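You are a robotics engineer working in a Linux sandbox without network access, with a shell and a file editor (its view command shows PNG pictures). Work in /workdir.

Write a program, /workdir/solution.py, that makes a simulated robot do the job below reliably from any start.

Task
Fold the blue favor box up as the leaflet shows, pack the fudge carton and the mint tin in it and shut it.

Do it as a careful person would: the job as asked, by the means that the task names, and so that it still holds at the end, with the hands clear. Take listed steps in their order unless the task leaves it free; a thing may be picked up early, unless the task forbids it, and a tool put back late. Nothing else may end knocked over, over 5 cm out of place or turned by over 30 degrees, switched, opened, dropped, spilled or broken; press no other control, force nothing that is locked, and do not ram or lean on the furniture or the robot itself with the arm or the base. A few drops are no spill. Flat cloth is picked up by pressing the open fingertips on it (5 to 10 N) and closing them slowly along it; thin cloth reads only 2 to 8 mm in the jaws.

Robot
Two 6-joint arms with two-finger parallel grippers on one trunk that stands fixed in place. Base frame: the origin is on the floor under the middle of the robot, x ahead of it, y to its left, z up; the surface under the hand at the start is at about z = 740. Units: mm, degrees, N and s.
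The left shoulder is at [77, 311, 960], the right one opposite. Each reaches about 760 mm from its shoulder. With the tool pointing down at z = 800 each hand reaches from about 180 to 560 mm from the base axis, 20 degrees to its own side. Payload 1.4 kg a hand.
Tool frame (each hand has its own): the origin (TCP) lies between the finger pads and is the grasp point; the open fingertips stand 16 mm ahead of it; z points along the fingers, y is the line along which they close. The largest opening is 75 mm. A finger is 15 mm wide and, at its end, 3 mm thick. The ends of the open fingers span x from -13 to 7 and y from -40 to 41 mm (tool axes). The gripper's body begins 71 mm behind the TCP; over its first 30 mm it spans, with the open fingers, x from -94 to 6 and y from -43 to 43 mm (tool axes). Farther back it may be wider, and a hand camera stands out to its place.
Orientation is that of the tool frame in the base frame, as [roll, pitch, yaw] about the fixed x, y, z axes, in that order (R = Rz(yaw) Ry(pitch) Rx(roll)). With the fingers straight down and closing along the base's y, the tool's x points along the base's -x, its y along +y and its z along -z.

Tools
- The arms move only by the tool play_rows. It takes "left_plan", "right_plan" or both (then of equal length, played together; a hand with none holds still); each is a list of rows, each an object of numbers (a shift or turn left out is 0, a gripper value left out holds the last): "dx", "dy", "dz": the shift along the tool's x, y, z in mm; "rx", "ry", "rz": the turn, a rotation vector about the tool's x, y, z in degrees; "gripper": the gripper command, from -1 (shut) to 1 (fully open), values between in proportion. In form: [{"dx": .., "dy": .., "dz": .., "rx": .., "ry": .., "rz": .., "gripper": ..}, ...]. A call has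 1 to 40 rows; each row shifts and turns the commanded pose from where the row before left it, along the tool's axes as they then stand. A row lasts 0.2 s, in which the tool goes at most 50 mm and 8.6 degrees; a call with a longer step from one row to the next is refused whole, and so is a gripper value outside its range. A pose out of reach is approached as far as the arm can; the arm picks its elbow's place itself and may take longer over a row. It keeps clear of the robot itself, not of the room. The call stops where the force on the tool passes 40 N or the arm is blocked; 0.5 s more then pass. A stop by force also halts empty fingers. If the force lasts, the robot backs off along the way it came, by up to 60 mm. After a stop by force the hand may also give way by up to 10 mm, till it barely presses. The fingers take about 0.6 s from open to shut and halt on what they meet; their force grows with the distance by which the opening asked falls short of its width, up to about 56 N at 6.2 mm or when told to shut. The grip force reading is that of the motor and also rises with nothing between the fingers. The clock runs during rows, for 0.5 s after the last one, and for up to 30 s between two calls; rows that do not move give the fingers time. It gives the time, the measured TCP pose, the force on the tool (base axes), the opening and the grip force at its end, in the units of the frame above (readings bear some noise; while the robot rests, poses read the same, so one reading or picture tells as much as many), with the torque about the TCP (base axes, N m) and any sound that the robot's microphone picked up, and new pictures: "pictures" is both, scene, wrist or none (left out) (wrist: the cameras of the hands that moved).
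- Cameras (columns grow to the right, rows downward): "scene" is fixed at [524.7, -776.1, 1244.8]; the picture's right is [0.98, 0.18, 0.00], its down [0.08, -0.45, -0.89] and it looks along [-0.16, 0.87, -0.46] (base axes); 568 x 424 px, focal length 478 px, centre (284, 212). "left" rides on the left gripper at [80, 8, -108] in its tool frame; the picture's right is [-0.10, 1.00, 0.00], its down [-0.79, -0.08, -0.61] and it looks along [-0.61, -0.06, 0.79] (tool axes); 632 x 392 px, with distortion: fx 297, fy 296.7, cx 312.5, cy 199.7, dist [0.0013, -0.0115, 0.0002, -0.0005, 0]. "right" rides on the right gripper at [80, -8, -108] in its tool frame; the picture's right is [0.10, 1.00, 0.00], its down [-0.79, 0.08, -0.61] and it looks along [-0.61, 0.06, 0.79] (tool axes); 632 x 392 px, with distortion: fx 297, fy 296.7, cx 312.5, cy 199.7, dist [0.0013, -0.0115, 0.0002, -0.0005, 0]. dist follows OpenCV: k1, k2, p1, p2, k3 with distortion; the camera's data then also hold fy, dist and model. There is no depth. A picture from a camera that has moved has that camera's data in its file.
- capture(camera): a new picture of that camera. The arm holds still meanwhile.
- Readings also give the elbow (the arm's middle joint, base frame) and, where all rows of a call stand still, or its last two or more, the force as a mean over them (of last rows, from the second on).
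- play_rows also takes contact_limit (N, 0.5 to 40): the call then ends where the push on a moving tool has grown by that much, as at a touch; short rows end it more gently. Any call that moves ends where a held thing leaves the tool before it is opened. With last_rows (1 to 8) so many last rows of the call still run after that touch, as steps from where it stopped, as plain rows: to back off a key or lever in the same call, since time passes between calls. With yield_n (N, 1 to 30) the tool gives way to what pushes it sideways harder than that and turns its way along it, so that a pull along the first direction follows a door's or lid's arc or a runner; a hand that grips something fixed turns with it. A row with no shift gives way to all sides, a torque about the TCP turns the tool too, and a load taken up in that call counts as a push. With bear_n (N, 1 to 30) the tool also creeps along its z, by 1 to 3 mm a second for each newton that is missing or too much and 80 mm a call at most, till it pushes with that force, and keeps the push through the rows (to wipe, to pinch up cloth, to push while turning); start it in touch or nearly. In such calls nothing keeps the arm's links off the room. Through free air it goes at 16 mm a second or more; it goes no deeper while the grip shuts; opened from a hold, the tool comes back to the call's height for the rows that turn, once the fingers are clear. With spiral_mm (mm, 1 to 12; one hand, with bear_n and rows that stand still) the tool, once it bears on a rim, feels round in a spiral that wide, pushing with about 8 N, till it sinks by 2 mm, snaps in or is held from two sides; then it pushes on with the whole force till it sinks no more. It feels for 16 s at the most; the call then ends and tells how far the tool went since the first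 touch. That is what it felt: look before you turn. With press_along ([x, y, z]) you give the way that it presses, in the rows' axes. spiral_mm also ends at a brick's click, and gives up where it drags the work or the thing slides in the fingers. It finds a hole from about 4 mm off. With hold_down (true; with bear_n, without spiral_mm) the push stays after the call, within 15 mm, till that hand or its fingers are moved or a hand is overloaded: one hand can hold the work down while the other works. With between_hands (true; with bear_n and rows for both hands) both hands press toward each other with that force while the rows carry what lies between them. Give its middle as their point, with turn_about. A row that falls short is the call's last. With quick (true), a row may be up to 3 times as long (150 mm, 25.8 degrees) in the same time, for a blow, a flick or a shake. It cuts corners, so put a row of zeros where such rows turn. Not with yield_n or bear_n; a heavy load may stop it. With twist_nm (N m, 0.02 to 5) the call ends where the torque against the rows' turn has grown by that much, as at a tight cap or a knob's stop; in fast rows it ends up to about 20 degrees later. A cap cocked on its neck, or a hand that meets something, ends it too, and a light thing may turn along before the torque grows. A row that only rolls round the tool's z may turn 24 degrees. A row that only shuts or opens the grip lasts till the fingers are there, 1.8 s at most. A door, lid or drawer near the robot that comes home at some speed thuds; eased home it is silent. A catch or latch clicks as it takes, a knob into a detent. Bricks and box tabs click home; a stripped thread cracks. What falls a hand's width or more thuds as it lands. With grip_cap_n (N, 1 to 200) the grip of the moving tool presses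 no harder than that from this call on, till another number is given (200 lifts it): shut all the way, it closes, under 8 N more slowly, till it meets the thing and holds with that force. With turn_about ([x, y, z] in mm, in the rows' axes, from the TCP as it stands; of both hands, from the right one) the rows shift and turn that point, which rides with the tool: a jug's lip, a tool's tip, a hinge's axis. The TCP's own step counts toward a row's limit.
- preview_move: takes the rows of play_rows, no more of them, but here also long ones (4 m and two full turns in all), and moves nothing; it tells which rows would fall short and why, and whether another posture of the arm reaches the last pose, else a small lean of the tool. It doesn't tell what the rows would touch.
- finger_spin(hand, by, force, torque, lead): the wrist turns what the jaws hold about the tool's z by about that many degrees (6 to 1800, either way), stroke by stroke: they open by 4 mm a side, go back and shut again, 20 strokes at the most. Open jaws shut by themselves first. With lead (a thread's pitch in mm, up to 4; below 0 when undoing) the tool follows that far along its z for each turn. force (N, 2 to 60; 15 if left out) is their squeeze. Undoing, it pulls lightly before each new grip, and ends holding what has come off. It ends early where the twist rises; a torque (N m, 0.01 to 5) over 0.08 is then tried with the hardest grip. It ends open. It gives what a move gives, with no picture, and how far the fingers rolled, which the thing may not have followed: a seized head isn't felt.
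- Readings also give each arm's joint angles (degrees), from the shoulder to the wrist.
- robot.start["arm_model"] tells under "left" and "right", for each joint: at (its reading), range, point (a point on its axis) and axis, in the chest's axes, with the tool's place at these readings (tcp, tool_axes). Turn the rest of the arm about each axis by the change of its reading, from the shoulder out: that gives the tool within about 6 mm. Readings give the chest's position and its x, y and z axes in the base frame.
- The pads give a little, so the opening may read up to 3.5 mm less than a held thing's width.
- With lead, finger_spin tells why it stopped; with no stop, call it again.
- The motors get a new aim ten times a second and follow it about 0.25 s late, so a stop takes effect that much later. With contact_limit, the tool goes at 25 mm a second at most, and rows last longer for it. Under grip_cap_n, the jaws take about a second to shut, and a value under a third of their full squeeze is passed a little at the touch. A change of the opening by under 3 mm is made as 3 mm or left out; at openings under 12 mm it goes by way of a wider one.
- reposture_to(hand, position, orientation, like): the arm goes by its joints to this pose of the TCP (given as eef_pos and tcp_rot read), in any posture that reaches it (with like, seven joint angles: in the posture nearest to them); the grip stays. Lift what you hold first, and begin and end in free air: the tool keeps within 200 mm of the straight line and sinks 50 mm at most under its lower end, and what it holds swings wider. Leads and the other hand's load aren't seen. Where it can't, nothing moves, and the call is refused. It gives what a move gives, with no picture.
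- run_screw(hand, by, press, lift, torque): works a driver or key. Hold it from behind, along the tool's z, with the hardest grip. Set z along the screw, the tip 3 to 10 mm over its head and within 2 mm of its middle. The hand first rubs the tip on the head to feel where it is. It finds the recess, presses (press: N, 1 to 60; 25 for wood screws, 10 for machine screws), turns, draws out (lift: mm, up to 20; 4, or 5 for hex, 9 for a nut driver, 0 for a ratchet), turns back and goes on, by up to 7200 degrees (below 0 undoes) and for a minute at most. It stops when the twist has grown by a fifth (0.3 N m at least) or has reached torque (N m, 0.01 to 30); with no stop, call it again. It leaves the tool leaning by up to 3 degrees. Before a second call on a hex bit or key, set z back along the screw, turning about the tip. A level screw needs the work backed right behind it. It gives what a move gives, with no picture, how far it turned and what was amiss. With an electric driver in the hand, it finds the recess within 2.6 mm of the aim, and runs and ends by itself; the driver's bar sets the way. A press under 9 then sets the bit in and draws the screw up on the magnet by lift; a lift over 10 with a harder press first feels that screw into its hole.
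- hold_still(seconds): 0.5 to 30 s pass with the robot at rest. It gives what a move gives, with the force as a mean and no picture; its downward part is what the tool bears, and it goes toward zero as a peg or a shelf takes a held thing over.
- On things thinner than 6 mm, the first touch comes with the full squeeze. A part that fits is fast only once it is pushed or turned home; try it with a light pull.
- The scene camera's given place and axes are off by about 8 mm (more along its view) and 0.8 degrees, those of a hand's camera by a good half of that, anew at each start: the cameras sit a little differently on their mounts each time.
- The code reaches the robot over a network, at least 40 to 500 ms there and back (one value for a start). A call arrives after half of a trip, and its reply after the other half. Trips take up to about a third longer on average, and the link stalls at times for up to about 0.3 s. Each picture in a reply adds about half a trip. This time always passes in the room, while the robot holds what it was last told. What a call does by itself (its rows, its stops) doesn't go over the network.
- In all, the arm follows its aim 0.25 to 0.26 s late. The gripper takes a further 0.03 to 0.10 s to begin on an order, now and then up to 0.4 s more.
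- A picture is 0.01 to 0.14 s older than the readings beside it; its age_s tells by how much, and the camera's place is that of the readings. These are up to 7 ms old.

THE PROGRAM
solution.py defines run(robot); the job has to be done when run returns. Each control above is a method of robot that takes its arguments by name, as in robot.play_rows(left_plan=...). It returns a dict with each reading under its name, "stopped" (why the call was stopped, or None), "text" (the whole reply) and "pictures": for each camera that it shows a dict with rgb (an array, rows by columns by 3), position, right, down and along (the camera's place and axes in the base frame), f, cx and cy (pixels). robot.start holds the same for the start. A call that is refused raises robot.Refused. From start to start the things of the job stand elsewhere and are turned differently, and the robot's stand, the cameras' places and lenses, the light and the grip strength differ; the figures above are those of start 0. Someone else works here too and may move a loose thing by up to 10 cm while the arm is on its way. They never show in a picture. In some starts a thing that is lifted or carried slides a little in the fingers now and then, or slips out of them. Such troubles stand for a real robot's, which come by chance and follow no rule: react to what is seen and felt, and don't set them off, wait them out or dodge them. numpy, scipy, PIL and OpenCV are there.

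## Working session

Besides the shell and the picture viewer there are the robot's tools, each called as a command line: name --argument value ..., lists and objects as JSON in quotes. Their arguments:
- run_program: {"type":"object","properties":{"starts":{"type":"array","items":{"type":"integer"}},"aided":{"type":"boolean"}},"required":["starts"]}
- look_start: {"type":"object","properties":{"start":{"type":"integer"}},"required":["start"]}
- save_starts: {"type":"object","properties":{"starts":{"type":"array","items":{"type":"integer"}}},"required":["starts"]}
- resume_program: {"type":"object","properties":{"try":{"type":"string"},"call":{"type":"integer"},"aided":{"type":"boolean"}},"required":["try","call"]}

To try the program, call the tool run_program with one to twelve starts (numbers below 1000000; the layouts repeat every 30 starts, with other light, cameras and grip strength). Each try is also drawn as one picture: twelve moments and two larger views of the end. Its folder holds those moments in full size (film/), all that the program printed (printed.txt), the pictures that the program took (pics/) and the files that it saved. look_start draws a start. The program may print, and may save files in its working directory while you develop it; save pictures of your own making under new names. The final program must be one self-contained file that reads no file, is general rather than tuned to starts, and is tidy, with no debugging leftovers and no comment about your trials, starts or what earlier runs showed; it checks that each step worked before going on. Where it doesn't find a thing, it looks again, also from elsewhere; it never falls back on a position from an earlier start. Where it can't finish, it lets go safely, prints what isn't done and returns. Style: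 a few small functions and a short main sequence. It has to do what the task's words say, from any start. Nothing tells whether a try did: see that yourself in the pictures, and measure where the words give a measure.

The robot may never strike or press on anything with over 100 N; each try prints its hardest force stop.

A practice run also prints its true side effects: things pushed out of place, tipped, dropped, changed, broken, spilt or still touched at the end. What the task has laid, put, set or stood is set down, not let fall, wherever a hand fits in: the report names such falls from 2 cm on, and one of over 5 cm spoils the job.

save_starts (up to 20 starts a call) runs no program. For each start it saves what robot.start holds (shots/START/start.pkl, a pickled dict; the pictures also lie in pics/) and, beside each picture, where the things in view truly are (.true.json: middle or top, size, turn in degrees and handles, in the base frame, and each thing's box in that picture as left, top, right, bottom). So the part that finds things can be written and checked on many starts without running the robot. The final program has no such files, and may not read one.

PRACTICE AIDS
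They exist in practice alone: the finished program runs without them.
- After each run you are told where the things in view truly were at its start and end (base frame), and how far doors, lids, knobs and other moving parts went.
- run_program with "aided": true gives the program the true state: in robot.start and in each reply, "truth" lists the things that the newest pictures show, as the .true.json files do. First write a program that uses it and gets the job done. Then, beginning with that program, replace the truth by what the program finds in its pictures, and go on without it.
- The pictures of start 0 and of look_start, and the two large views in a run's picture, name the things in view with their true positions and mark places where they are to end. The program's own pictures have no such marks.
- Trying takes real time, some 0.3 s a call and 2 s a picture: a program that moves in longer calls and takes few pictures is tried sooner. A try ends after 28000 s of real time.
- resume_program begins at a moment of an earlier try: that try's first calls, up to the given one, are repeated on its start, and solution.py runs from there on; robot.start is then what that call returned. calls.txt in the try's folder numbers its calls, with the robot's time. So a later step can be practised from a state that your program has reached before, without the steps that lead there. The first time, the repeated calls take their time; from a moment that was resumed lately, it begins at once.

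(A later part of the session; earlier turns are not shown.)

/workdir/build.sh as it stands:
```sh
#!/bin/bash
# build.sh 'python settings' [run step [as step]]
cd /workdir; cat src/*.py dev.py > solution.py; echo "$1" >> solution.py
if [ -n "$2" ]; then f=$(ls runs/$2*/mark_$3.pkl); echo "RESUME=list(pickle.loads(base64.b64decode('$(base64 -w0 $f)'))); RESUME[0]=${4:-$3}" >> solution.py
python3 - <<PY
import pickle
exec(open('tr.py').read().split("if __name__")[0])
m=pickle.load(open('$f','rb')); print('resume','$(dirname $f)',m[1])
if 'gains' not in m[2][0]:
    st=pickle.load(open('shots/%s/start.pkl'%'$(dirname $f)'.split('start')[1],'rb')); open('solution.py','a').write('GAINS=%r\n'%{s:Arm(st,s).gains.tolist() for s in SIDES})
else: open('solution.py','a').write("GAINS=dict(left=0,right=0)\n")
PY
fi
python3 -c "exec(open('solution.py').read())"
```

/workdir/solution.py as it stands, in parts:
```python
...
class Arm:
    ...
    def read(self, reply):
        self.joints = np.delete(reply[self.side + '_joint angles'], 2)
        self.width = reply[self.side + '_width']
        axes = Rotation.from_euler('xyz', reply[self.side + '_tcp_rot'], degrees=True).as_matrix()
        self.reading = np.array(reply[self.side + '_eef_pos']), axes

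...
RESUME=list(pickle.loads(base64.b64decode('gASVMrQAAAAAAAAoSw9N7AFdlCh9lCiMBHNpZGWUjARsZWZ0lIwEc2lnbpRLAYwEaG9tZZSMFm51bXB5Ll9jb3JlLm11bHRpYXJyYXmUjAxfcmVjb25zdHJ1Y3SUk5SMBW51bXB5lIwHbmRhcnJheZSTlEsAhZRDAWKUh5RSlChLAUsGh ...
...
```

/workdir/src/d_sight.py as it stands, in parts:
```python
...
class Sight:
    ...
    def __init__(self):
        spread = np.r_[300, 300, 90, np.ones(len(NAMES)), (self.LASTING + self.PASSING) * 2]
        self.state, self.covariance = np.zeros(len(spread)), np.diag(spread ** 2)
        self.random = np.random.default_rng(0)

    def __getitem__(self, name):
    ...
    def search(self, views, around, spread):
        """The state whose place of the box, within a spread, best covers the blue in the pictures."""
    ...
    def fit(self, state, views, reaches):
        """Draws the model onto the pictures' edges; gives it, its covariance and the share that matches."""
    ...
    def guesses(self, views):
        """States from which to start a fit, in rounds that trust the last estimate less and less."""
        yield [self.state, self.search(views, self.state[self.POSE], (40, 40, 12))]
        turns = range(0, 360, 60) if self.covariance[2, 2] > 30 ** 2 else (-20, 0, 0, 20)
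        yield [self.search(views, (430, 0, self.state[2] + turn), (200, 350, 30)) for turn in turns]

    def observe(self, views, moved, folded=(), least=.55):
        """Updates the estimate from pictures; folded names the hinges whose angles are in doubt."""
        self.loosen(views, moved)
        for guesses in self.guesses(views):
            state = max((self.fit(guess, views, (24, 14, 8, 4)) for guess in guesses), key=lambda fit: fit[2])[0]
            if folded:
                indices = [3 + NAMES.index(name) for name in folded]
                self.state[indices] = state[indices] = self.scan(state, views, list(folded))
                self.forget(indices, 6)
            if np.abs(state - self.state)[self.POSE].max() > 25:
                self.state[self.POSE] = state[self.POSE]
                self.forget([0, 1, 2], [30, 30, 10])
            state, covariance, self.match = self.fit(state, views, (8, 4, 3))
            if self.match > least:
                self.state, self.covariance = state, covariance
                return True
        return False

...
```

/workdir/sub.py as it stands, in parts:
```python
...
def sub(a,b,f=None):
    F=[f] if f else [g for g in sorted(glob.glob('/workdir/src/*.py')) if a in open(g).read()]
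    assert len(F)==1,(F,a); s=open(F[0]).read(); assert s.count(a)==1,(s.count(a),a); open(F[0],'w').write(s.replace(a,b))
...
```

```bash
cd /workdir && cat src/h_shut.py src/i_main.py
```

```text
def on_lid(back, lid, reach, out):
    """A point so far along the lid and so far outside it, for these angles of the back wall and the lid."""
    return 1.5 * Z + polar(back, 51) + polar(back + lid, reach) - out * normal(back + lid)


def on_flap(back, lid, flap, reach, out=0):
    return on_lid(back, lid, 113.1, 0) + polar(back + lid + flap, reach) - out * normal(back + lid + flap)


def raise_back(rig):
    """Draws the back wall up by the lid's flap, so that wall and lid stay off the table."""
    frame = Frame(rig, (-61.5, 0), (1, 0))
    worker, keys = frame.worker, [(0, 0, 72), (30, 5, 62), (55, 4, 50), (76, 0, 36), (40, 2, 60)]

    def at(angles, reach=17, opening=None):
        turn = rot(X, 90 - sum(angles)) @ rot(Y, -28)
        return frame(on_flap(*angles, reach), turn, normal(angles[0]) * min(1, angles[0] / 60), opening)
    hold(rig, frame, 0, 55)
    rig.hover({worker: [at(keys[0], 110, 60), at(keys[0], 70)]})
    rig.move({worker: [at(keys[0])]}, speed=10, fix=1)
    rig.grip(worker, 0)
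    for start, end in zip(keys, keys[1:]):
        if end == keys[-1]:
            rig.wait(6)
        rig.move({worker: [at(angles) for angles in between(start, end, 5)]}, speed=12)
    rig.move({worker: [at(keys[-1], 17, 0), at(keys[-1], 20, 75), at(keys[-1], 55)]}, speed=2)
    rig.travel({worker: [frame([0, -130, 200], rot(X, 20) @ rot(Y, -30))]})
    rig.withdraw([frame.holder])
    rig.sight['back wall'] = 33


# ---------------------------------------------------------------- packing and shutting

# Each thing's place along the box, and how far toward the front it may lie and leave room for the flap.
PLACES = {'fudge carton': (36, 7), 'mint tin': (-34, 27)}


def pack(rig, name):
    """Sets a thing into its half of the box, over the front wall or round the lid; true once it is seen there."""
    rig.survey()
    bring(rig, FOR_LID)
    place, frame = locate(rig, name), Frame(rig, (0, 0), (1, 0))
    (origin, axes), (half, room) = frame.place(), PLACES[name]
    x, y = (place[:2] - origin[:2]) @ axes[:2, :2]
    if abs(x) < 75 and -45 < y < room:
        return True
    arm = pick(rig, name, place)
    if np.hypot(x, y) < 170:
        rise, route = 68, []
    elif arm is rig.left:
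        rise, route = 18, [(half, 140, 25), (half, 130, 72)]
    else:
        rise, route = 18, [(155, -280, 25), (155, -110, 25), (130, -30, 72)]
    *path, end = [frame(point, rot(Z, -90 * arm.sign)) for point in route + [(half, -3, 72), (half, -3, 7)]]
    carry_thing(rig, arm, name, [lifted(arm.goal, rise)] + path)
    set_down(rig, arm, name, end)


def push_lid(frame, back, lid, reach=80, out=3):
    """The worker's shut fingertips push on the outside of the lid."""
    angle = back + lid
    force = normal(angle) * (out < 5) * np.interp(angle, [50, 105], [1, 160 / reach])
    return frame(on_lid(back, lid, reach, out) - 20 * X, rot(X, np.interp(angle, [36, 110], [70, 45])) @ rot(Y, -17), force)


def lower_lid(rig, frame):
    """Pushes the back wall upright and the lid over, while the holder keeps the box down by its front rim."""
    worker, holder, level = frame.worker, frame.holder, rot(X, -68)
    start = rig.sight['back wall'], rig.sight['lid']
    rig.hover({holder: [frame([0, 170, 110], level, opening=0), frame([0, 104, 75], level)]})
    under = push_lid(frame, *start, out=22)
    rig.travel({worker: [frame([0, -230, 200], rot(X, 40) @ rot(Y, -17), opening=0),
                         Way(under.point - 100 * frame.place()[1][:, 1], under.axes)]})
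    rig.move({holder: [frame([0, 104, 62], level)], worker: [under]}, speed=12, fix=1)
    rig.move({holder: [frame([0, 104, 56], level, force) for force in ([0, 0, -6], [0, -5, -14])]}, speed=5)
    keys = start, (70, start[1] + 4), (88, start[1] + 10), (90, max(35, start[1] + 10)), (90, 55)
    for start, end in zip(keys, keys[1:]):
        rig.move({worker: [push_lid(frame, *angles) for angles in between(start, end, 3)]}, speed=8)
    rig.move({worker: [push_lid(frame, 90, 55)]}, fix=1)
    rig.move({holder: [frame([0, 104, 56], level, -5 * Z), frame([0, 106, 64], level), frame([0, 165, 70], level)]}, speed=8)
    rig.move({holder: [frame([0, 165, 115], level)]}, speed=10, rest=0)
    rig.move({worker: [push_lid(frame, 90, 60, 52)]}, speed=5, fix=2)


def front_finger(frame, point, tilt, opening, force=ZERO):
    return frame(point - rot(X, -tilt) @ Y * opening / 2, rot(X, -tilt) @ rot(Y, -5), force, opening)


def behind_box(frame, y, push=0, z=44):
    return frame([0, y, z], rot(X, 38) @ rot(Y, -12), [0, push, -.3 * push])


def tuck_flap(rig, frame):
    """One finger keeps the lid down, the other bends the flap in behind the front wall; the back is backed up."""
    backer, tucker = frame.worker, frame.holder

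    def flap(lid, angle, push=0, up=0):
        front = on_flap(90, lid, angle, 27, 1.5)
        below = (front - on_lid(90, lid, 0, 1.5)) @ normal(90 + lid)
        tilt = np.degrees(np.arcsin(below / 48)) + lid - 90
        return front_finger(frame, front + up * Z, tilt, 46, push * normal(90 + lid + angle) - Z)
    rig.move({tucker: [frame([0, 165, 150], rot(X, -30)), flap(61, 60, 0, 22)]}, speed=15, fix=1)
    rig.move({tucker: [flap(61, 66, 1)]}, speed=4)
    retreat = [push_lid(frame, 90, 61, 40, 18), behind_box(frame, -22, 0, 85), behind_box(frame, -22)]
    rig.move({backer: retreat}, speed=12, rest=0)
    rig.move({backer: [behind_box(frame, -3)]}, speed=5, fix=1)
    for lid, angle, push in (61, 80, 2.3), (61, 95, 3.8), (62, 107, 4.5), (68, 107, 4.5), (73, 105, 4.3):
        rig.move({tucker: [flap(lid, angle, push)], backer: [behind_box(frame, -3, push + .5)]}, speed=4)
    for y, z, tilt, opening, push in (111, 60, 6, 46, 2.5), (120, 59, 0, 52, 0):
        rig.move({tucker: [front_finger(frame, [0, y, z], tilt, opening, [0, -push, -3])],
                  backer: [behind_box(frame, -3, push + 1)]}, speed=3)


def shut(rig):
    """Brings the lid down with its flap inside, unless that is in already, and presses it flush."""
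    frame = Frame(rig, (-61.5, 0), (1, 0))
    if rig.sight['back wall'] < 70:
        lower_lid(rig, frame)
        tuck_flap(rig, frame)
    else:
        rig.hover({frame.worker: [behind_box(frame, -60, 0, 120)],
                   frame.holder: [front_finger(frame, [0, 120, 125], 0, 52)]})
    rig.move({frame.holder: [front_finger(frame, [0, 120, 54], -3, 52, -6 * Z)]}, speed=3)
    rig.wait(8)
    rig.move({frame.worker: [behind_box(frame, -30), behind_box(frame, -60, 0, 120)]}, speed=15)
    rig.withdraw([frame.holder])
    rig.sight['back wall'], rig.sight['lid'], rig.sight['lid flap'] = 89, 90, 88


# ---------------------------------------------------------------- the job

# Stations: the x, y and heading of the box that give both hands room for a step.
FOR_SIDES, FOR_ENDS, FOR_WINGS, FOR_LID = np.array([[455, 0, 0], [345, 80, 90], [482, 0, 0], [362, 35, 98.]])


def attempt(rig, what, step, tries=4):
    """Repeats a step until it finds its aim met; after trouble the hands back off and look again."""
    for _ in range(tries):
        try:
            if step():
                return
        except (Failed, rig.robot.Refused) as trouble:
            print(f'Trouble while trying to {what}: {trouble}')
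            rig.recover()
    raise Failed(f'could not {what}')


def fold(rig, station, least, action, *arguments):
    """Works on the card until the pictures show its hinges at these least angles."""
    def step():
        rig.survey(least)
        if all(rig.sight[name] >= angle for name, angle in least.items()):
            return True
        bring(rig, station)
        action(rig, *arguments)
    attempt(rig, 'fold the ' + ' and the '.join(least), step, 7)


def run(robot):
    rig = Rig(robot)
    try:
        attempt(rig, 'find the blank', lambda: calibrate(rig) or True)
        for name in LABELS:
            attempt(rig, f'set the {name} aside', lambda: set_aside(rig, name), 6)
        for side in SIDES:
            fold(rig, FOR_SIDES, {f'{side} side': 82}, fold_side, side)
        for side in SIDES:
            fold(rig, FOR_ENDS, {f'{side} front ear': 80}, fold_ear, side, 'front')
        fold(rig, FOR_ENDS, {'front wall': 84, 'wall top': 40, 'inner wall': 40}, fold_front)
        for side in SIDES:
            fold(rig, FOR_ENDS, {f'{side} back ear': 78}, fold_ear, side, 'back')
        for side in SIDES:
            fold(rig, FOR_WINGS, {f'{side} lid wing': 87}, fold_wing, side)
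        fold(rig, FOR_LID, {'lid flap': 42}, fold_flap)
        fold(rig, FOR_LID, {'back wall': 24}, raise_back)
        for name in LABELS:
            attempt(rig, f'pack the {name}', lambda: pack(rig, name), 6)
        fold(rig, FOR_LID, {'back wall': 80, 'lid': 78, 'lid flap': 0}, shut)
        print('The box is folded, packed and shut.')
    except Failed as trouble:
        print(f'The job is not finished: {trouble}.')
        with suppress(Failed, robot.Refused):
            rig.recover()
```

```bash
cd /workdir && cat src/*.py > solution.py && python3 -c "exec(open('solution.py').read())" && cat dev.py && cat lg2.sh && nproc
```

```text
# ======== dev hooks
import pickle, base64, sys, time, traceback
np.set_printoptions(precision=0, suppress=True, linewidth=200)
def log(*a): open('log.txt','a').write(' '.join(map(str,a))+'\n')
TRUTH={}; CALLS=[0]; REC=[]; NOW=[0]; PICS=[0]; STEP=[0]; VERB=0; STOP=None; RESUME=None; KEEP=0; TRIES=9
def short(n): return ''.join(w[0] for w in n.split()) if ' ' in n else n
def caller():
    fr=sys._getframe(2)
    while fr.f_code.co_name in('move','travel','hover','grip','withdraw','play','learn','wait','survey','_move','<listcomp>'): fr=fr.f_back
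    return fr
_take=Rig.take
def take(self,reply):
    for a in self.arms: a.F=np.array(reply[a.side+'_ft_force'])
    CALLS[0]+=1; NOW[0]=reply['time']; PICS[0]+=bool(reply.get('pictures'))
    TRUTH.update({t['name'].replace('blue favor box','').strip() or 'box':t for t in reply.get('truth',[])})
    for k in reply['text'].splitlines():
        if 'heard' in k or 'out of reach' in k: log('   !',k[:150] if 'heard' in k else (k[:400],[(a.side,reply[a.side+'_joint angles'],a.command.round(1).tolist()) for a in self.arms]).__repr__().replace('),','),\n'))
    if reply['stopped']: log('   ! stop',reply['stopped'][:200])
    return _take(self,reply)
Rig.take=take
def truepose():
    b=TRUTH.get('box'); return b and np.array([*b['centre'][:2],b['yaw']-90])
_learn=Rig.learn
def learn(self,views,moved,folded=(),least=.55):
    if KEEP: REC.append(dict(views=[(v.lens,v.arm.side,v.joints,v.mount) for v in views],moved=moved,folded=list(folded),state=self.sight.state.copy(),cov=self.sight.covariance.copy(),truth=dict(TRUTH),call=CALLS[0]))
    t0=time.process_time(); ok=_learn(self,views,moved,folded,least); s=self.sight; t=truepose(); txt=''
    if t is not None:
        d=s.state[:3]-t; d[2]=wrap(d[2]); txt=f'err {d} '
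        txt+=' '.join(f'{short(n)}={s[n]:.0f}/{TRUTH[n]["now"]:.0f}' for n in NAMES if n in TRUTH and 'now' in TRUTH[n] and (n in folded or abs(s[n]-TRUTH[n]['now'])>4))
    else: txt=' '.join(f'{short(n)}={s[n]:.0f}' for n in folded)
    if VERB or not ok or folded or s.match<.62: log(f'  #{CALLS[0]} {caller().f_code.co_name}',"".join(v.arm.side[0] for v in views),'ok' if ok else 'FAIL',f'{s.match:.2f}',s.state[:3],txt,f'{time.process_time()-t0:.0f}s')
    return ok
Rig.learn=learn
_mv=Rig.move
def _move(self,paths,*a,**k):
    _mv(self,paths,*a,**k)
    if VERB>1:
        fr=caller(); f=fr.f_locals.get('frame'); name=fr.f_code.co_name
        if VERB>2 or name in WATCH:
            log(f'    {CALLS[0]} {name}:{fr.f_lineno-fr.f_code.co_firstlineno}',*[f'{a.side[0]}{f.where(a) if f else a.pose()[0]} d{(a.pose()[0]-a.goal.point)@(f.place()[1] if f else np.eye(3))} w{a.width:.0f} F{a.F@(f.place()[1] if f else np.eye(3))}' for a in paths],
                *[f'{short(n)}={TRUTH[n]["now"]:.0f}' for n in SHOW if n in TRUTH and changed(n)],boxmove(f))
Rig.move=_move
BOX=[None]
def boxmove(f):
    t=truepose()
    if t is None or f is None: return ''
    t=np.r_[t,TRUTH['box']['centre'][2]]
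    if BOX[0] is None: BOX[0]=t
    d=t-BOX[0]; d[2]=wrap(d[2])
    if np.abs(d).max()<1: return ''
    BOX[0]=t; return f'BOX{np.r_[np.r_[d[:2],d[3]]@f.place()[1],d[2]]}'
WATCH=(); SHOW=NAMES[1:]; LAST={}
def changed(n):
    v=TRUTH[n].get('now',0)
    if abs(v-LAST.get(n,0))<1.5: return False
    LAST[n]=v; return True
_attempt=attempt
class Done(BaseException): pass
def attempt(rig,what,step,tries=4):
    STEP[0]+=1
    if RESUME and STEP[0]<RESUME[0]: return
    pickle.dump((STEP[0],CALLS[0],[a.__dict__ for a in rig.arms],rig.sight.state,rig.sight.covariance,TRUTH),open(f'mark_{STEP[0]}.pkl','wb'))
    if STOP and STEP[0]>STOP: raise Done
    log(f'== {STEP[0]} {what} call {CALLS[0]} t {NOW[0]:.0f}')
    _attempt(rig,what,step,min(tries,TRIES))
_recover=Rig.recover
def recover(self):
    e=sys.exc_info(); log(f'  TROUBLE #{CALLS[0]}',e[1],[f'{t.name}:{t.lineno}' for t in traceback.extract_tb(e[2])[1:-1]]); _recover(self)
Rig.recover=recover
_init=Rig.__init__
def init(self,robot):
    if not RESUME: return _init(self,robot)
    self.robot,self.sight,self.clicks,self.extra=robot,Sight(),0,Counter()
    self.left,self.right=self.arms=[Arm.__new__(Arm),Arm.__new__(Arm)]
    for a,d in zip(self.arms,RESUME[2]): a.__dict__=d
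    for a in self.arms: a.__dict__.setdefault('gains',np.array(GAINS[a.side]))
    CALLS[0]=RESUME[1]; self.sight.state,self.sight.covariance=RESUME[3:5]; TRUTH.update(RESUME[5])
Rig.__init__=init
Way.__reduce__=lambda s:(tuple,(tuple(s),))
_run=run
def run(robot):
    if RESUME:
        for d in RESUME[2]: d['goal']=Way(*d['goal'])
    try: _run(robot)
    except Done: pass
    finally:
        log('END call',CALLS[0],'t',NOW[0],'pics',PICS[0])
        if KEEP: pickle.dump(REC,open('rec.pkl','wb'))
SKIP=0
_over=overbend
def overbend(rig,frame,width,*a):
    global SKIP
    if not SKIP: return _over(rig,frame,width,*a)
    SKIP-=1; rig.wait(3); rig.move({rig_w:[frame([0,-50,25],lean(10)),frame([0,-width,90],lean(20))] for rig_w in [frame.worker]})

GOFF=0
_grasp=grasp_at
def grasp_at(arm,name,place):
    w=_grasp(arm,name,place); return w._replace(point=w.point+GOFF*w.axes[:,0])
_find=View.find
def find(self,name,height=TABLE+19):
    r=_find(self,name,height); t=TRUTH.get(name)
    if t and (r[0] or height!=TABLE+19): log(f'  #{CALLS[0]} find',name,self.arm.side[0],r[0],np.array(r[1:]),'err',np.array(r[1:3])-t['centre'][:2],f'z {height-t["centre"][2]-9:.0f}','off',(np.r_[r[1:3],0]-(self.tcp+self.tool@TIP)*[1,1,0])@self.tool[:,:2] if height!=TABLE+19 else '')
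    return r
View.find=find
#!/bin/bash
# lg2.sh RUNDIRPREFIX FROMSTEP [TOSTEP] : tidy log of some steps
for d in /workdir/runs/$1*; do echo $d; awk -v a=$2 -v b=${3:-99} '/^== /{s=$2} s>=a&&s<=b' $d/log.txt | sed -E 's/\.( +|\])/\1/g; s/\[ +/[/g; s/  +/ /g; s/-0\b/0/g; s/ (wt|iw)=[0-9-]+\/[0-9]+//g; s/; the commanded pose is now the measured one//' | cut -c1-220; grep -A22 Traceback $d/printed.txt; done; true
2
```

run_program --starts '[12,14]' --aided false

```text
start 12: the program ran to its end; ended at 141 s after 70 calls; force stops 0; side effects: none; picture: runs/102_start12/film.png
truly, at the start (base frame, mm): blue favor box middle [319.0, -27.0, 741.0], turned -84.0 degrees; fudge carton middle [300.0, 165.0, 749.0], turned -170.0 degrees; blue favor box inside top [321.0, -26.0, 743.0], turned -84.0 degrees; mint tin middle [465.0, -220.0, 749.0], turned -120.0 degrees; blue favor box left side middle [307.0, 85.0, 741.0], turned to -0.0 degrees (shut 90.0, open 0.0); blue favor box right side middle [332.0, -138.0, 741.0], turned to -0.0 degrees (shut 90.0, open 0.0); blue favor box left back ear middle [393.0, 94.0, 741.0], turned to 0.0 degrees (shut 90.0, open 0.0); blue favor box right back ear middle [418.0, -128.0, 741.0], turned to 0.0 degrees (shut 90.0, open 0.0); blue favor box left front ear middle [220.0, 75.0, 741.0], turned to -0.0 degrees (shut 90.0, open 0.0); blue favor box right front ear middle [245.0, -148.0, 741.0], turned to -0.0 degrees (shut 90.0, open 0.0); blue favor box back wall middle [406.0, -17.0, 741.0], turned to -0.0 degrees (shut 90.0, open 0.0); blue favor box front wall middle [233.0, -37.0, 741.0], turned to -0.0 degrees (shut 90.0, open 0.0); blue favor box left lid wing middle [479.0, 93.0, 741.0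], turned to 0.0 degrees (shut 90.0, open 0.0); blue favor box right lid wing middle [502.0, -107.0, 741.0], turned to 0.0 degrees (shut 90.0, open 0.0); blue favor box wall top middle [204.0, -40.0, 741.0], turned to -0.0 degrees (shut 90.0, open 0.0); blue favor box inner wall middle [176.0, -43.0, 741.0], turned to -0.0 degrees (shut 90.0, open 0.0)
truly, at the end (base frame, mm): blue favor box middle [319.0, -27.0, 741.0], turned -84.0 degrees; fudge carton middle [300.0, 165.0, 749.0], turned -170.0 degrees; blue favor box inside top [321.0, -26.0, 743.0], turned -84.0 degrees; mint tin middle [465.0, -220.0, 749.0], turned -120.0 degrees; blue favor box right back ear middle [418.0, -128.0, 741.0], turned to 0.0 degrees (shut 90.0, open 0.0); blue favor box right lid wing middle [502.0, -107.0, 741.0], turned to 0.0 degrees (shut 90.0, open 0.0); blue favor box left lid wing middle [479.0, 93.0, 741.0], turned to 0.0 degrees (shut 90.0, open 0.0); blue favor box left back ear middle [393.0, 94.0, 741.0], turned to 0.0 degrees (shut 90.0, open 0.0); blue favor box right side middle [332.0, -138.0, 741.0], turned to -0.0 degrees (shut 90.0, open 0.0); blue favor box back wall middle [406.0, -17.0, 741.0], turned to -0.0 degrees (shut 90.0, open 0.0); blue favor box lid middle [487.0, -8.0, 741.0], turned to -0.0 degrees (shut 90.0, open 0.0); blue favor box left side middle [307.0, 85.0, 741.0], turned to -0.0 degrees (shut 90.0, open 0.0); blue favor box right front ear middle [245.0, -148.0, 741.0], turned to -0.0 degrees (shut 90.0, open 0.0); blue favor box lid flap middle [564.0, 1.0, 741.0], turned to -0.0 degrees (shut 90.0, open 0.0); blue favor box left front ear middle [220.0, 75.0, 741.0], turned to -0.0 degrees (shut 90.0, open 0.0); blue favor box front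 wall middle [233.0, -37.0, 741.0], turned to -0.0 degrees (shut 90.0, open 0.0)
truly, parts that move: blue favor box left side turns from 90 (shut) to 0 (open) degrees: -0 at the start, -0 to -0 on the way, -0 at the end; blue favor box right side turns from 90 (shut) to 0 (open) degrees: -0 at the start, -0 to -0 on the way, -0 at the end; blue favor box left back ear turns from 90 (shut) to 0 (open) degrees: 0 at the start, 0 to 0 on the way, 0 at the end; blue favor box right back ear turns from 90 (shut) to 0 (open) degrees: 0 at the start, 0 to 0 on the way, 0 at the end; blue favor box left front ear turns from 90 (shut) to 0 (open) degrees: -0 at the start, -0 to -0 on the way, -0 at the end; blue favor box right front ear turns from 90 (shut) to 0 (open) degrees: -0 at the start, -0 to -0 on the way, -0 at the end; blue favor box back wall turns from 90 (shut) to 0 (open) degrees: -0 at the start, -0 to -0 on the way, -0 at the end; blue favor box front wall turns from 90 (shut) to 0 (open) degrees: -0 at the start, -0 to -0 on the way, -0 at the end
Trouble while trying to find the blank: the blank is not to be seen
Trouble while trying to find the blank: the blank is not to be seen
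Trouble while trying to find the blank: the blank is not to be seen
Trouble while trying to find the blank: the blank is not to be seen
The job is not finished: could not find the blank.

start 14: the program ran to its end; ended at 149 s after 70 calls; force stops 0; side effects: none; picture: runs/102_start14/film.png
truly, at the start (base frame, mm): blue favor box middle [352.0, -76.0, 741.0], turned -73.0 degrees; fudge carton middle [467.0, 298.0, 749.0], turned 135.0 degrees; blue favor box inside top [354.0, -75.0, 743.0], turned -73.0 degrees; mint tin middle [435.0, -275.0, 749.0], turned 44.0 degrees; blue favor box left side middle [319.0, 32.0, 741.0], turned to -0.0 degrees (shut 90.0, open 0.0); blue favor box right side middle [386.0, -183.0, 741.0], turned to -0.0 degrees (shut 90.0, open 0.0); blue favor box right front ear middle [302.0, -209.0, 741.0], turned to -0.0 degrees (shut 90.0, open 0.0); blue favor box left back ear middle [402.0, 57.0, 741.0], turned to 0.0 degrees (shut 90.0, open 0.0); blue favor box left front ear middle [235.0, 5.0, 741.0], turned to -0.0 degrees (shut 90.0, open 0.0); blue favor box right back ear middle [469.0, -156.0, 741.0], turned to 0.0 degrees (shut 90.0, open 0.0); blue favor box left lid wing middle [487.0, 72.0, 741.0], turned to 0.0 degrees (shut 90.0, open 0.0); blue favor box front wall middle [269.0, -102.0, 741.0], turned to -0.0 degrees (shut 90.0, open 0.0); blue favor box back wall middle [436.0, -49.0, 741.0], turned to -0.0 degrees (shut 90.0, open 0.0); blue favor box wall top middle [242.0, -110.0, 741.0], turned to -0.0 degrees (shut 90.0, open 0.0); blue favor box inner wall middle [214.0, -119.0, 741.0], turned to -0.0 degrees (shut 90.0, open 0.0); blue favor box lid middle [514.0, -25.0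, 741.0], turned to -0.0 degrees (shut 90.0, open 0.0)
truly, at the end (base frame, mm): blue favor box middle [352.0, -76.0, 741.0], turned -73.0 degrees; fudge carton middle [467.0, 298.0, 749.0], turned 135.0 degrees; blue favor box inside top [354.0, -75.0, 743.0], turned -73.0 degrees; mint tin middle [435.0, -275.0, 749.0], turned 44.0 degrees; blue favor box right back ear middle [469.0, -156.0, 741.0], turned to 0.0 degrees (shut 90.0, open 0.0); blue favor box right side middle [386.0, -183.0, 741.0], turned to -0.0 degrees (shut 90.0, open 0.0); blue favor box left lid wing middle [487.0, 72.0, 741.0], turned to 0.0 degrees (shut 90.0, open 0.0); blue favor box right lid wing middle [547.0, -120.0, 741.0], turned to 0.0 degrees (shut 90.0, open 0.0); blue favor box left back ear middle [402.0, 57.0, 741.0], turned to 0.0 degrees (shut 90.0, open 0.0); blue favor box back wall middle [436.0, -49.0, 741.0], turned to -0.0 degrees (shut 90.0, open 0.0); blue favor box right front ear middle [302.0, -209.0, 741.0], turned to -0.0 degrees (shut 90.0, open 0.0); blue favor box lid middle [514.0, -25.0, 741.0], turned to -0.0 degrees (shut 90.0, open 0.0); blue favor box left side middle [319.0, 32.0, 741.0], turned to -0.0 degrees (shut 90.0, open 0.0); blue favor box front wall middle [269.0, -102.0, 741.0], turned to -0.0 degrees (shut 90.0, open 0.0); blue favor box lid flap middle [588.0, -2.0, 741.0], turned to -0.0 degrees (shut 90.0, open 0.0); blue favor box wall top middle [242.0, -110.0, 741.0], turned to -0.0 degrees (shut 90.0, open 0.0)
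truly, parts that move: blue favor box left side turns from 90 (shut) to 0 (open) degrees: -0 at the start, -0 to -0 on the way, -0 at the end; blue favor box right side turns from 90 (shut) to 0 (open) degrees: -0 at the start, -0 to -0 on the way, -0 at the end; blue favor box right front ear turns from 90 (shut) to 0 (open) degrees: -0 at the start, -0 to -0 on the way, -0 at the end; blue favor box left back ear turns from 90 (shut) to 0 (open) degrees: 0 at the start, 0 to 0 on the way, 0 at the end; blue favor box left front ear turns from 90 (shut) to 0 (open) degrees: -0 at the start, -0 to -0 on the way, -0 at the end; blue favor box right back ear turns from 90 (shut) to 0 (open) degrees: 0 at the start, 0 to 0 on the way, 0 at the end; blue favor box left lid wing turns from 90 (shut) to 0 (open) degrees: 0 at the start, 0 to 0 on the way, 0 at the end; blue favor box front wall turns from 90 (shut) to 0 (open) degrees: -0 at the start, -0 to -0 on the way, -0 at the end
Trouble while trying to find the blank: the blank is not to be seen
Trouble while trying to find the blank: the blank is not to be seen
Trouble while trying to find the blank: the blank is not to be seen
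Trouble while trying to find the blank: the blank is not to be seen
The job is not finished: could not find the blank.
```

```bash
cd /workdir && ls runs/102_start12 runs/102_start12/pics | head -40; ls; cat t18.py | head -40
```

```text
runs/102_start12:
calls.txt
film
film.png
pics
printed.txt
solution.py

runs/102_start12/pics:
000_left.json
000_left.png
000_right.json
000_right.png
000_scene.json
000_scene.png
005_left.json
005_left.png
005_right.json
005_right.png
007_left.json
007_left.png
007_right.json
007_right.png
010_left.json
010_left.png
010_right.json
010_right.png
012_left.json
012_left.png
012_right.json
012_right.png
025_left.json
025_left.png
025_right.json
025_right.png
027_left.json
027_left.png
027_right.json
027_right.png
030_left.json
body.py
build.sh
cal0.py
cal1.py
core.py
cov.py
d1.py
d2.py
d3.py
d4.py
d5.py
dev.py
dev0.py
dry.py
dry2.py
fit0.py
kc.py
kin.py
lg.sh
lg2.sh
lib0.py
lib1.py
lib2.py
mk.sh
mont.py
pics
runs
shots
solution.py
src
start0
steps.py
sub.py
t.py
t10.py
t11.py
t12.py
t13.py
t14.py
t15.py
t16.py
t17.py
t18.py
t19.py
t2.py
t3.py
t4.py
t5.py
t6.py
t7.py
t8.py
t9.py
tf.py
tf2.py
tm.py
tm2.py
tr.py
ts.py
tsc.py
tv.py
v
import sys
src=open('tr.py').read().split("if __name__")[0]
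exec(src)
import multiprocessing as mp, functools
load=functools.lru_cache(1)(load)
W=[20]; _ov=View.overlap
View.overlap=lambda s,p:_ov(s,p)*20/W[0]
def job(run):
  out=[]
  for e in load(run):
    if not e['folded'] or len(e['folded'])>1 and 'all' not in sys.argv: continue
    names=e['folded']
    if not all(n in e['truth'] for n in names) or e['call']>640: continue
    r=[]
    for w in eval(sys.argv[2]):
        W[0]=w; S,V=setup(e); t=truestate(S,e); ok=S.observe(V,e['moved'],names)
        T=np.array([t[3+NAMES.index(n)] for n in names]); G=np.array([S[n] for n in names])
        if names[0]=='front wall': T,G=[np.array([q[0],q[1]+q[2]]) for q in (T,G)]
        r.append(np.abs(T-G).max() if ok else 99)
    out.append((run,e['call'],names[0],T,np.array(r)))
  return out
R=sum(mp.Pool(2).map(job,sys.argv[1].split(','),1),[])
E=np.array([r[-1] for r in R]); print(len(R),'median',np.median(E,0),'mean',E.mean(0),'>6',(E>6).sum(0))
for r in R:
    if r[-1].max()>6: print(*r)
```

View /workdir/runs/102_start12/film.png

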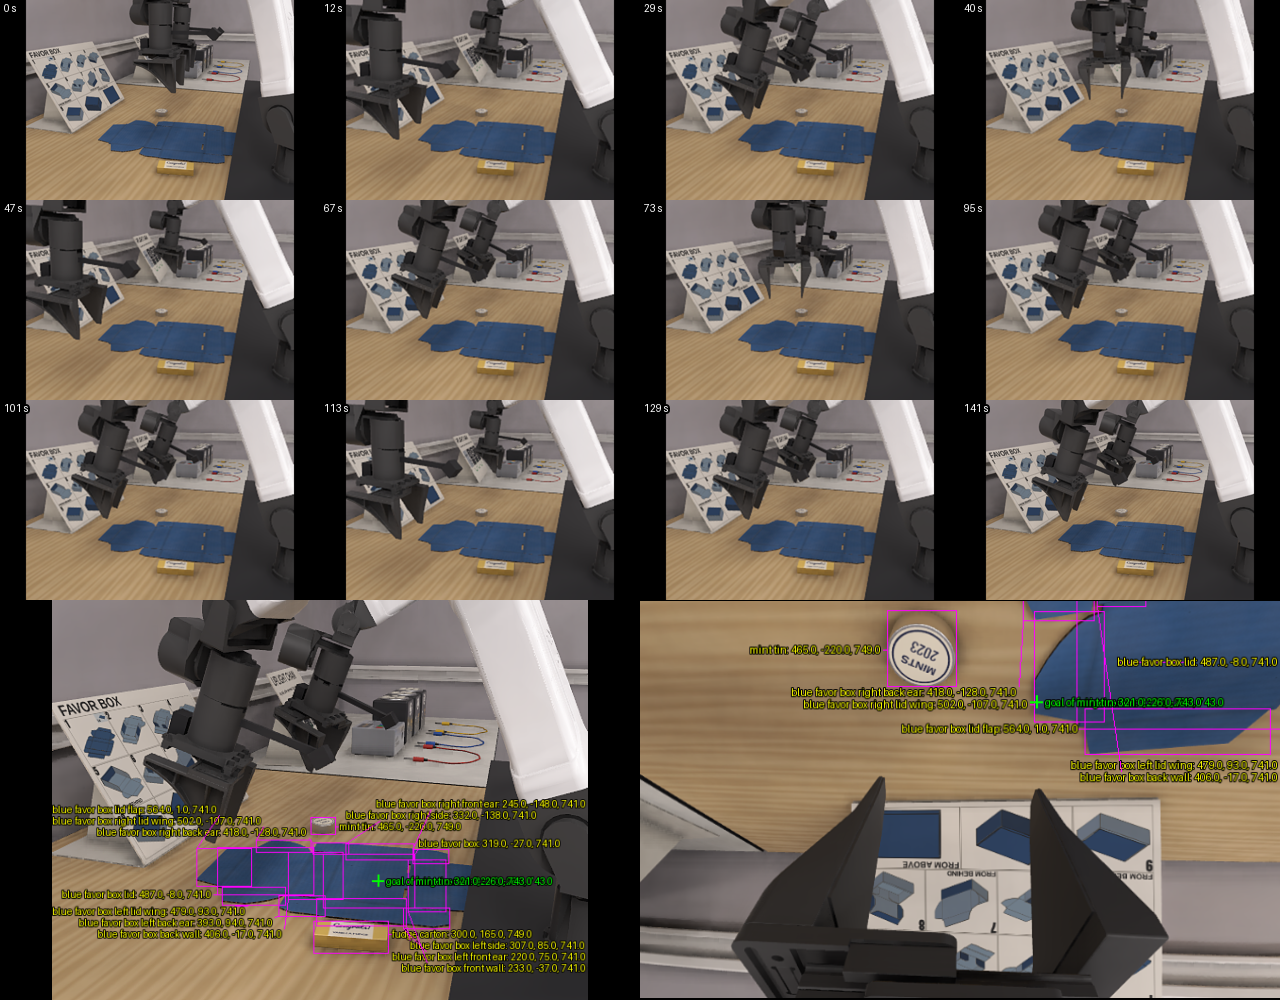

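```bash
cd /workdir && cat tr.py && cat sub.py && cat runs/102_start12/calls.txt | head -14 | cut -c1-200 && cat runs/102_start12/pics/005_left.json && ls shots
```

```text
import pickle,json,glob,time,sys,re,types
exec(''.join(open(f).read() for f in sorted(glob.glob('src/[a-d]*.py'))))
np.set_printoptions(precision=1,suppress=True,linewidth=200)
ST=pickle.load(open('shots/0/start.pkl','rb')); ARMS={s:Arm(ST,s) for s in SIDES}
def load(run):
    n=int(glob.glob(f'runs/{run}*')[0].split('start')[1]); st=pickle.load(open(f'shots/{n}/start.pkl','rb')); ARMS.update({s:Arm(st,s) for s in SIDES})
    return pickle.load(open(glob.glob(f'runs/{run}*/rec.pkl')[0],'rb'))
def setup(e):
    S=Sight(); S.state,S.covariance=e['state'].copy(),e['cov'].copy(); V=[]
    for lens,side,j,m in e['views']:
        v=View(lens,ARMS[side]); v.joints,v.mount=j,m; V.append(v)
    return S,V
def truestate(S,e):
    x=S.state.copy()
    for i,n in enumerate(NAMES):
        if n in e['truth'] and 'now' in e['truth'][n]: x[3+i]=e['truth'][n]['now']
    return x
def draw(S,state,v,reach=4,sc=1.1):
    pl=S.arrange(state,[v]); r,p,o,off=v.edges(CARD.rims,pl,reach)
    im=cv2.resize(v.lens['rgb'][...,::-1].copy(),None,fx=sc,fy=sc,interpolation=cv2.INTER_CUBIC)
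    for q,f in zip(p,off): cv2.circle(im,tuple(((q+.5)*sc).astype(int)),2,(0,0,255) if np.isnan(f) else (0,255,0) if abs(f)<1.5 else (0,255,255),-1)
    return im
def show(run,calls):
    rows=[]
    for e in load(run):
        if e['call'] in calls:
            S,V=setup(e); S.state=truestate(S,e); S.observe(V,e['moved']); x=truestate(S,e); rows+=[draw(S,x,v) for v in V]
    rows+=[rows[0]*0]*(len(rows)%2); cv2.imwrite('v/a.png',np.vstack([np.hstack(rows[k:k+2]) for k in range(0,len(rows),2)]))
if __name__=='__main__': show(sys.argv[1],eval(sys.argv[2]))
import glob
def sub(a,b,f=None):
    F=[f] if f else [g for g in sorted(glob.glob('/workdir/src/*.py')) if a in open(g).read()]
    assert len(F)==1,(F,a); s=open(F[0]).read(); assert s.count(a)==1,(s.count(a),a); open(F[0],'w').write(s.replace(a,b))
def between(a,b,new):
    F=[g for g in sorted(glob.glob('/workdir/src/*.py')) if a in open(g).read()]; assert len(F)==1,(F,a)
    s=open(F[0]).read(); i=s.index(a); j=s.index(b,i+1) if b else len(s); open(F[0],'w').write(s[:i]+new+s[j:])
1 1.2 s play_rows
2 2.4 s play_rows
3 5.2 s play_rows
4 6.1 s play_rows
5 9.4 s play_rows
6 10.2 s play_rows
7 12.1 s play_rows
8 12.9 s play_rows
9 14.7 s play_rows
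10 15.5 s play_rows
11 28.8 s play_rows
12 30.1 s play_rows
13 31.3 s play_rows
14 32.5 s play_rows
{"position": [363.6, 234.8, 1031.5], "right": [0.97, 0.2432, 0.0108], "down": [0.17, -0.7085, 0.685], "along": [0.1741, -0.6626, -0.7284], "f": 297.0, "cx": 312.5, "cy": 199.7, "fy": 296.7, "dist": [0.0013, -0.0115, 0.0002, -0.0005, 0], "model": "radial", "age_s": 0.024}0
1
10
11
12
13
14
15
16
17
18
19
2
20
21
22
23
24
25
26
27
28
29
3
4
5
6
7
8
9
```

```bash
cd /workdir && python3 - <<'E'
from sub import *
sub("        self.random = np.random.default_rng(0)\n","        self.random, self.found = np.random.default_rng(0), False\n")
sub("""        yield [self.state, self.search(views, self.state[self.POSE], (40, 40, 12))]
        turns = range(0, 360, 60) if self.covariance[2, 2] > 30 ** 2 else (-20, 0, 0, 20)
""","""        if self.found:
            yield [self.state, self.search(views, self.state[self.POSE], (40, 40, 12))]
        turns = (-20, 0, 0, 20) if self.found else range(0, 360, 60)
""")
sub("""            state, covariance, self.match = self.fit(state, views, (8, 4, 3))
            if self.match > least:
                self.state, self.covariance = state, covariance
""","""            state, covariance, self.match = self.fit(state, views, (8, 4, 3))
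            if self.match > least:
                self.state, self.covariance, self.found = state, covariance, True
""")
sub("    CALLS[0]=RESUME[1];","    self.sight.found=True; CALLS[0]=RESUME[1];","/workdir/dev.py")
E
cat > t20.py <<'E'
# replay calibration from an unaided run's pictures is not possible without joints; use start pictures for the search only
E
./build.sh "VERB=1; KEEP=1"
```

```text
(no output)
```

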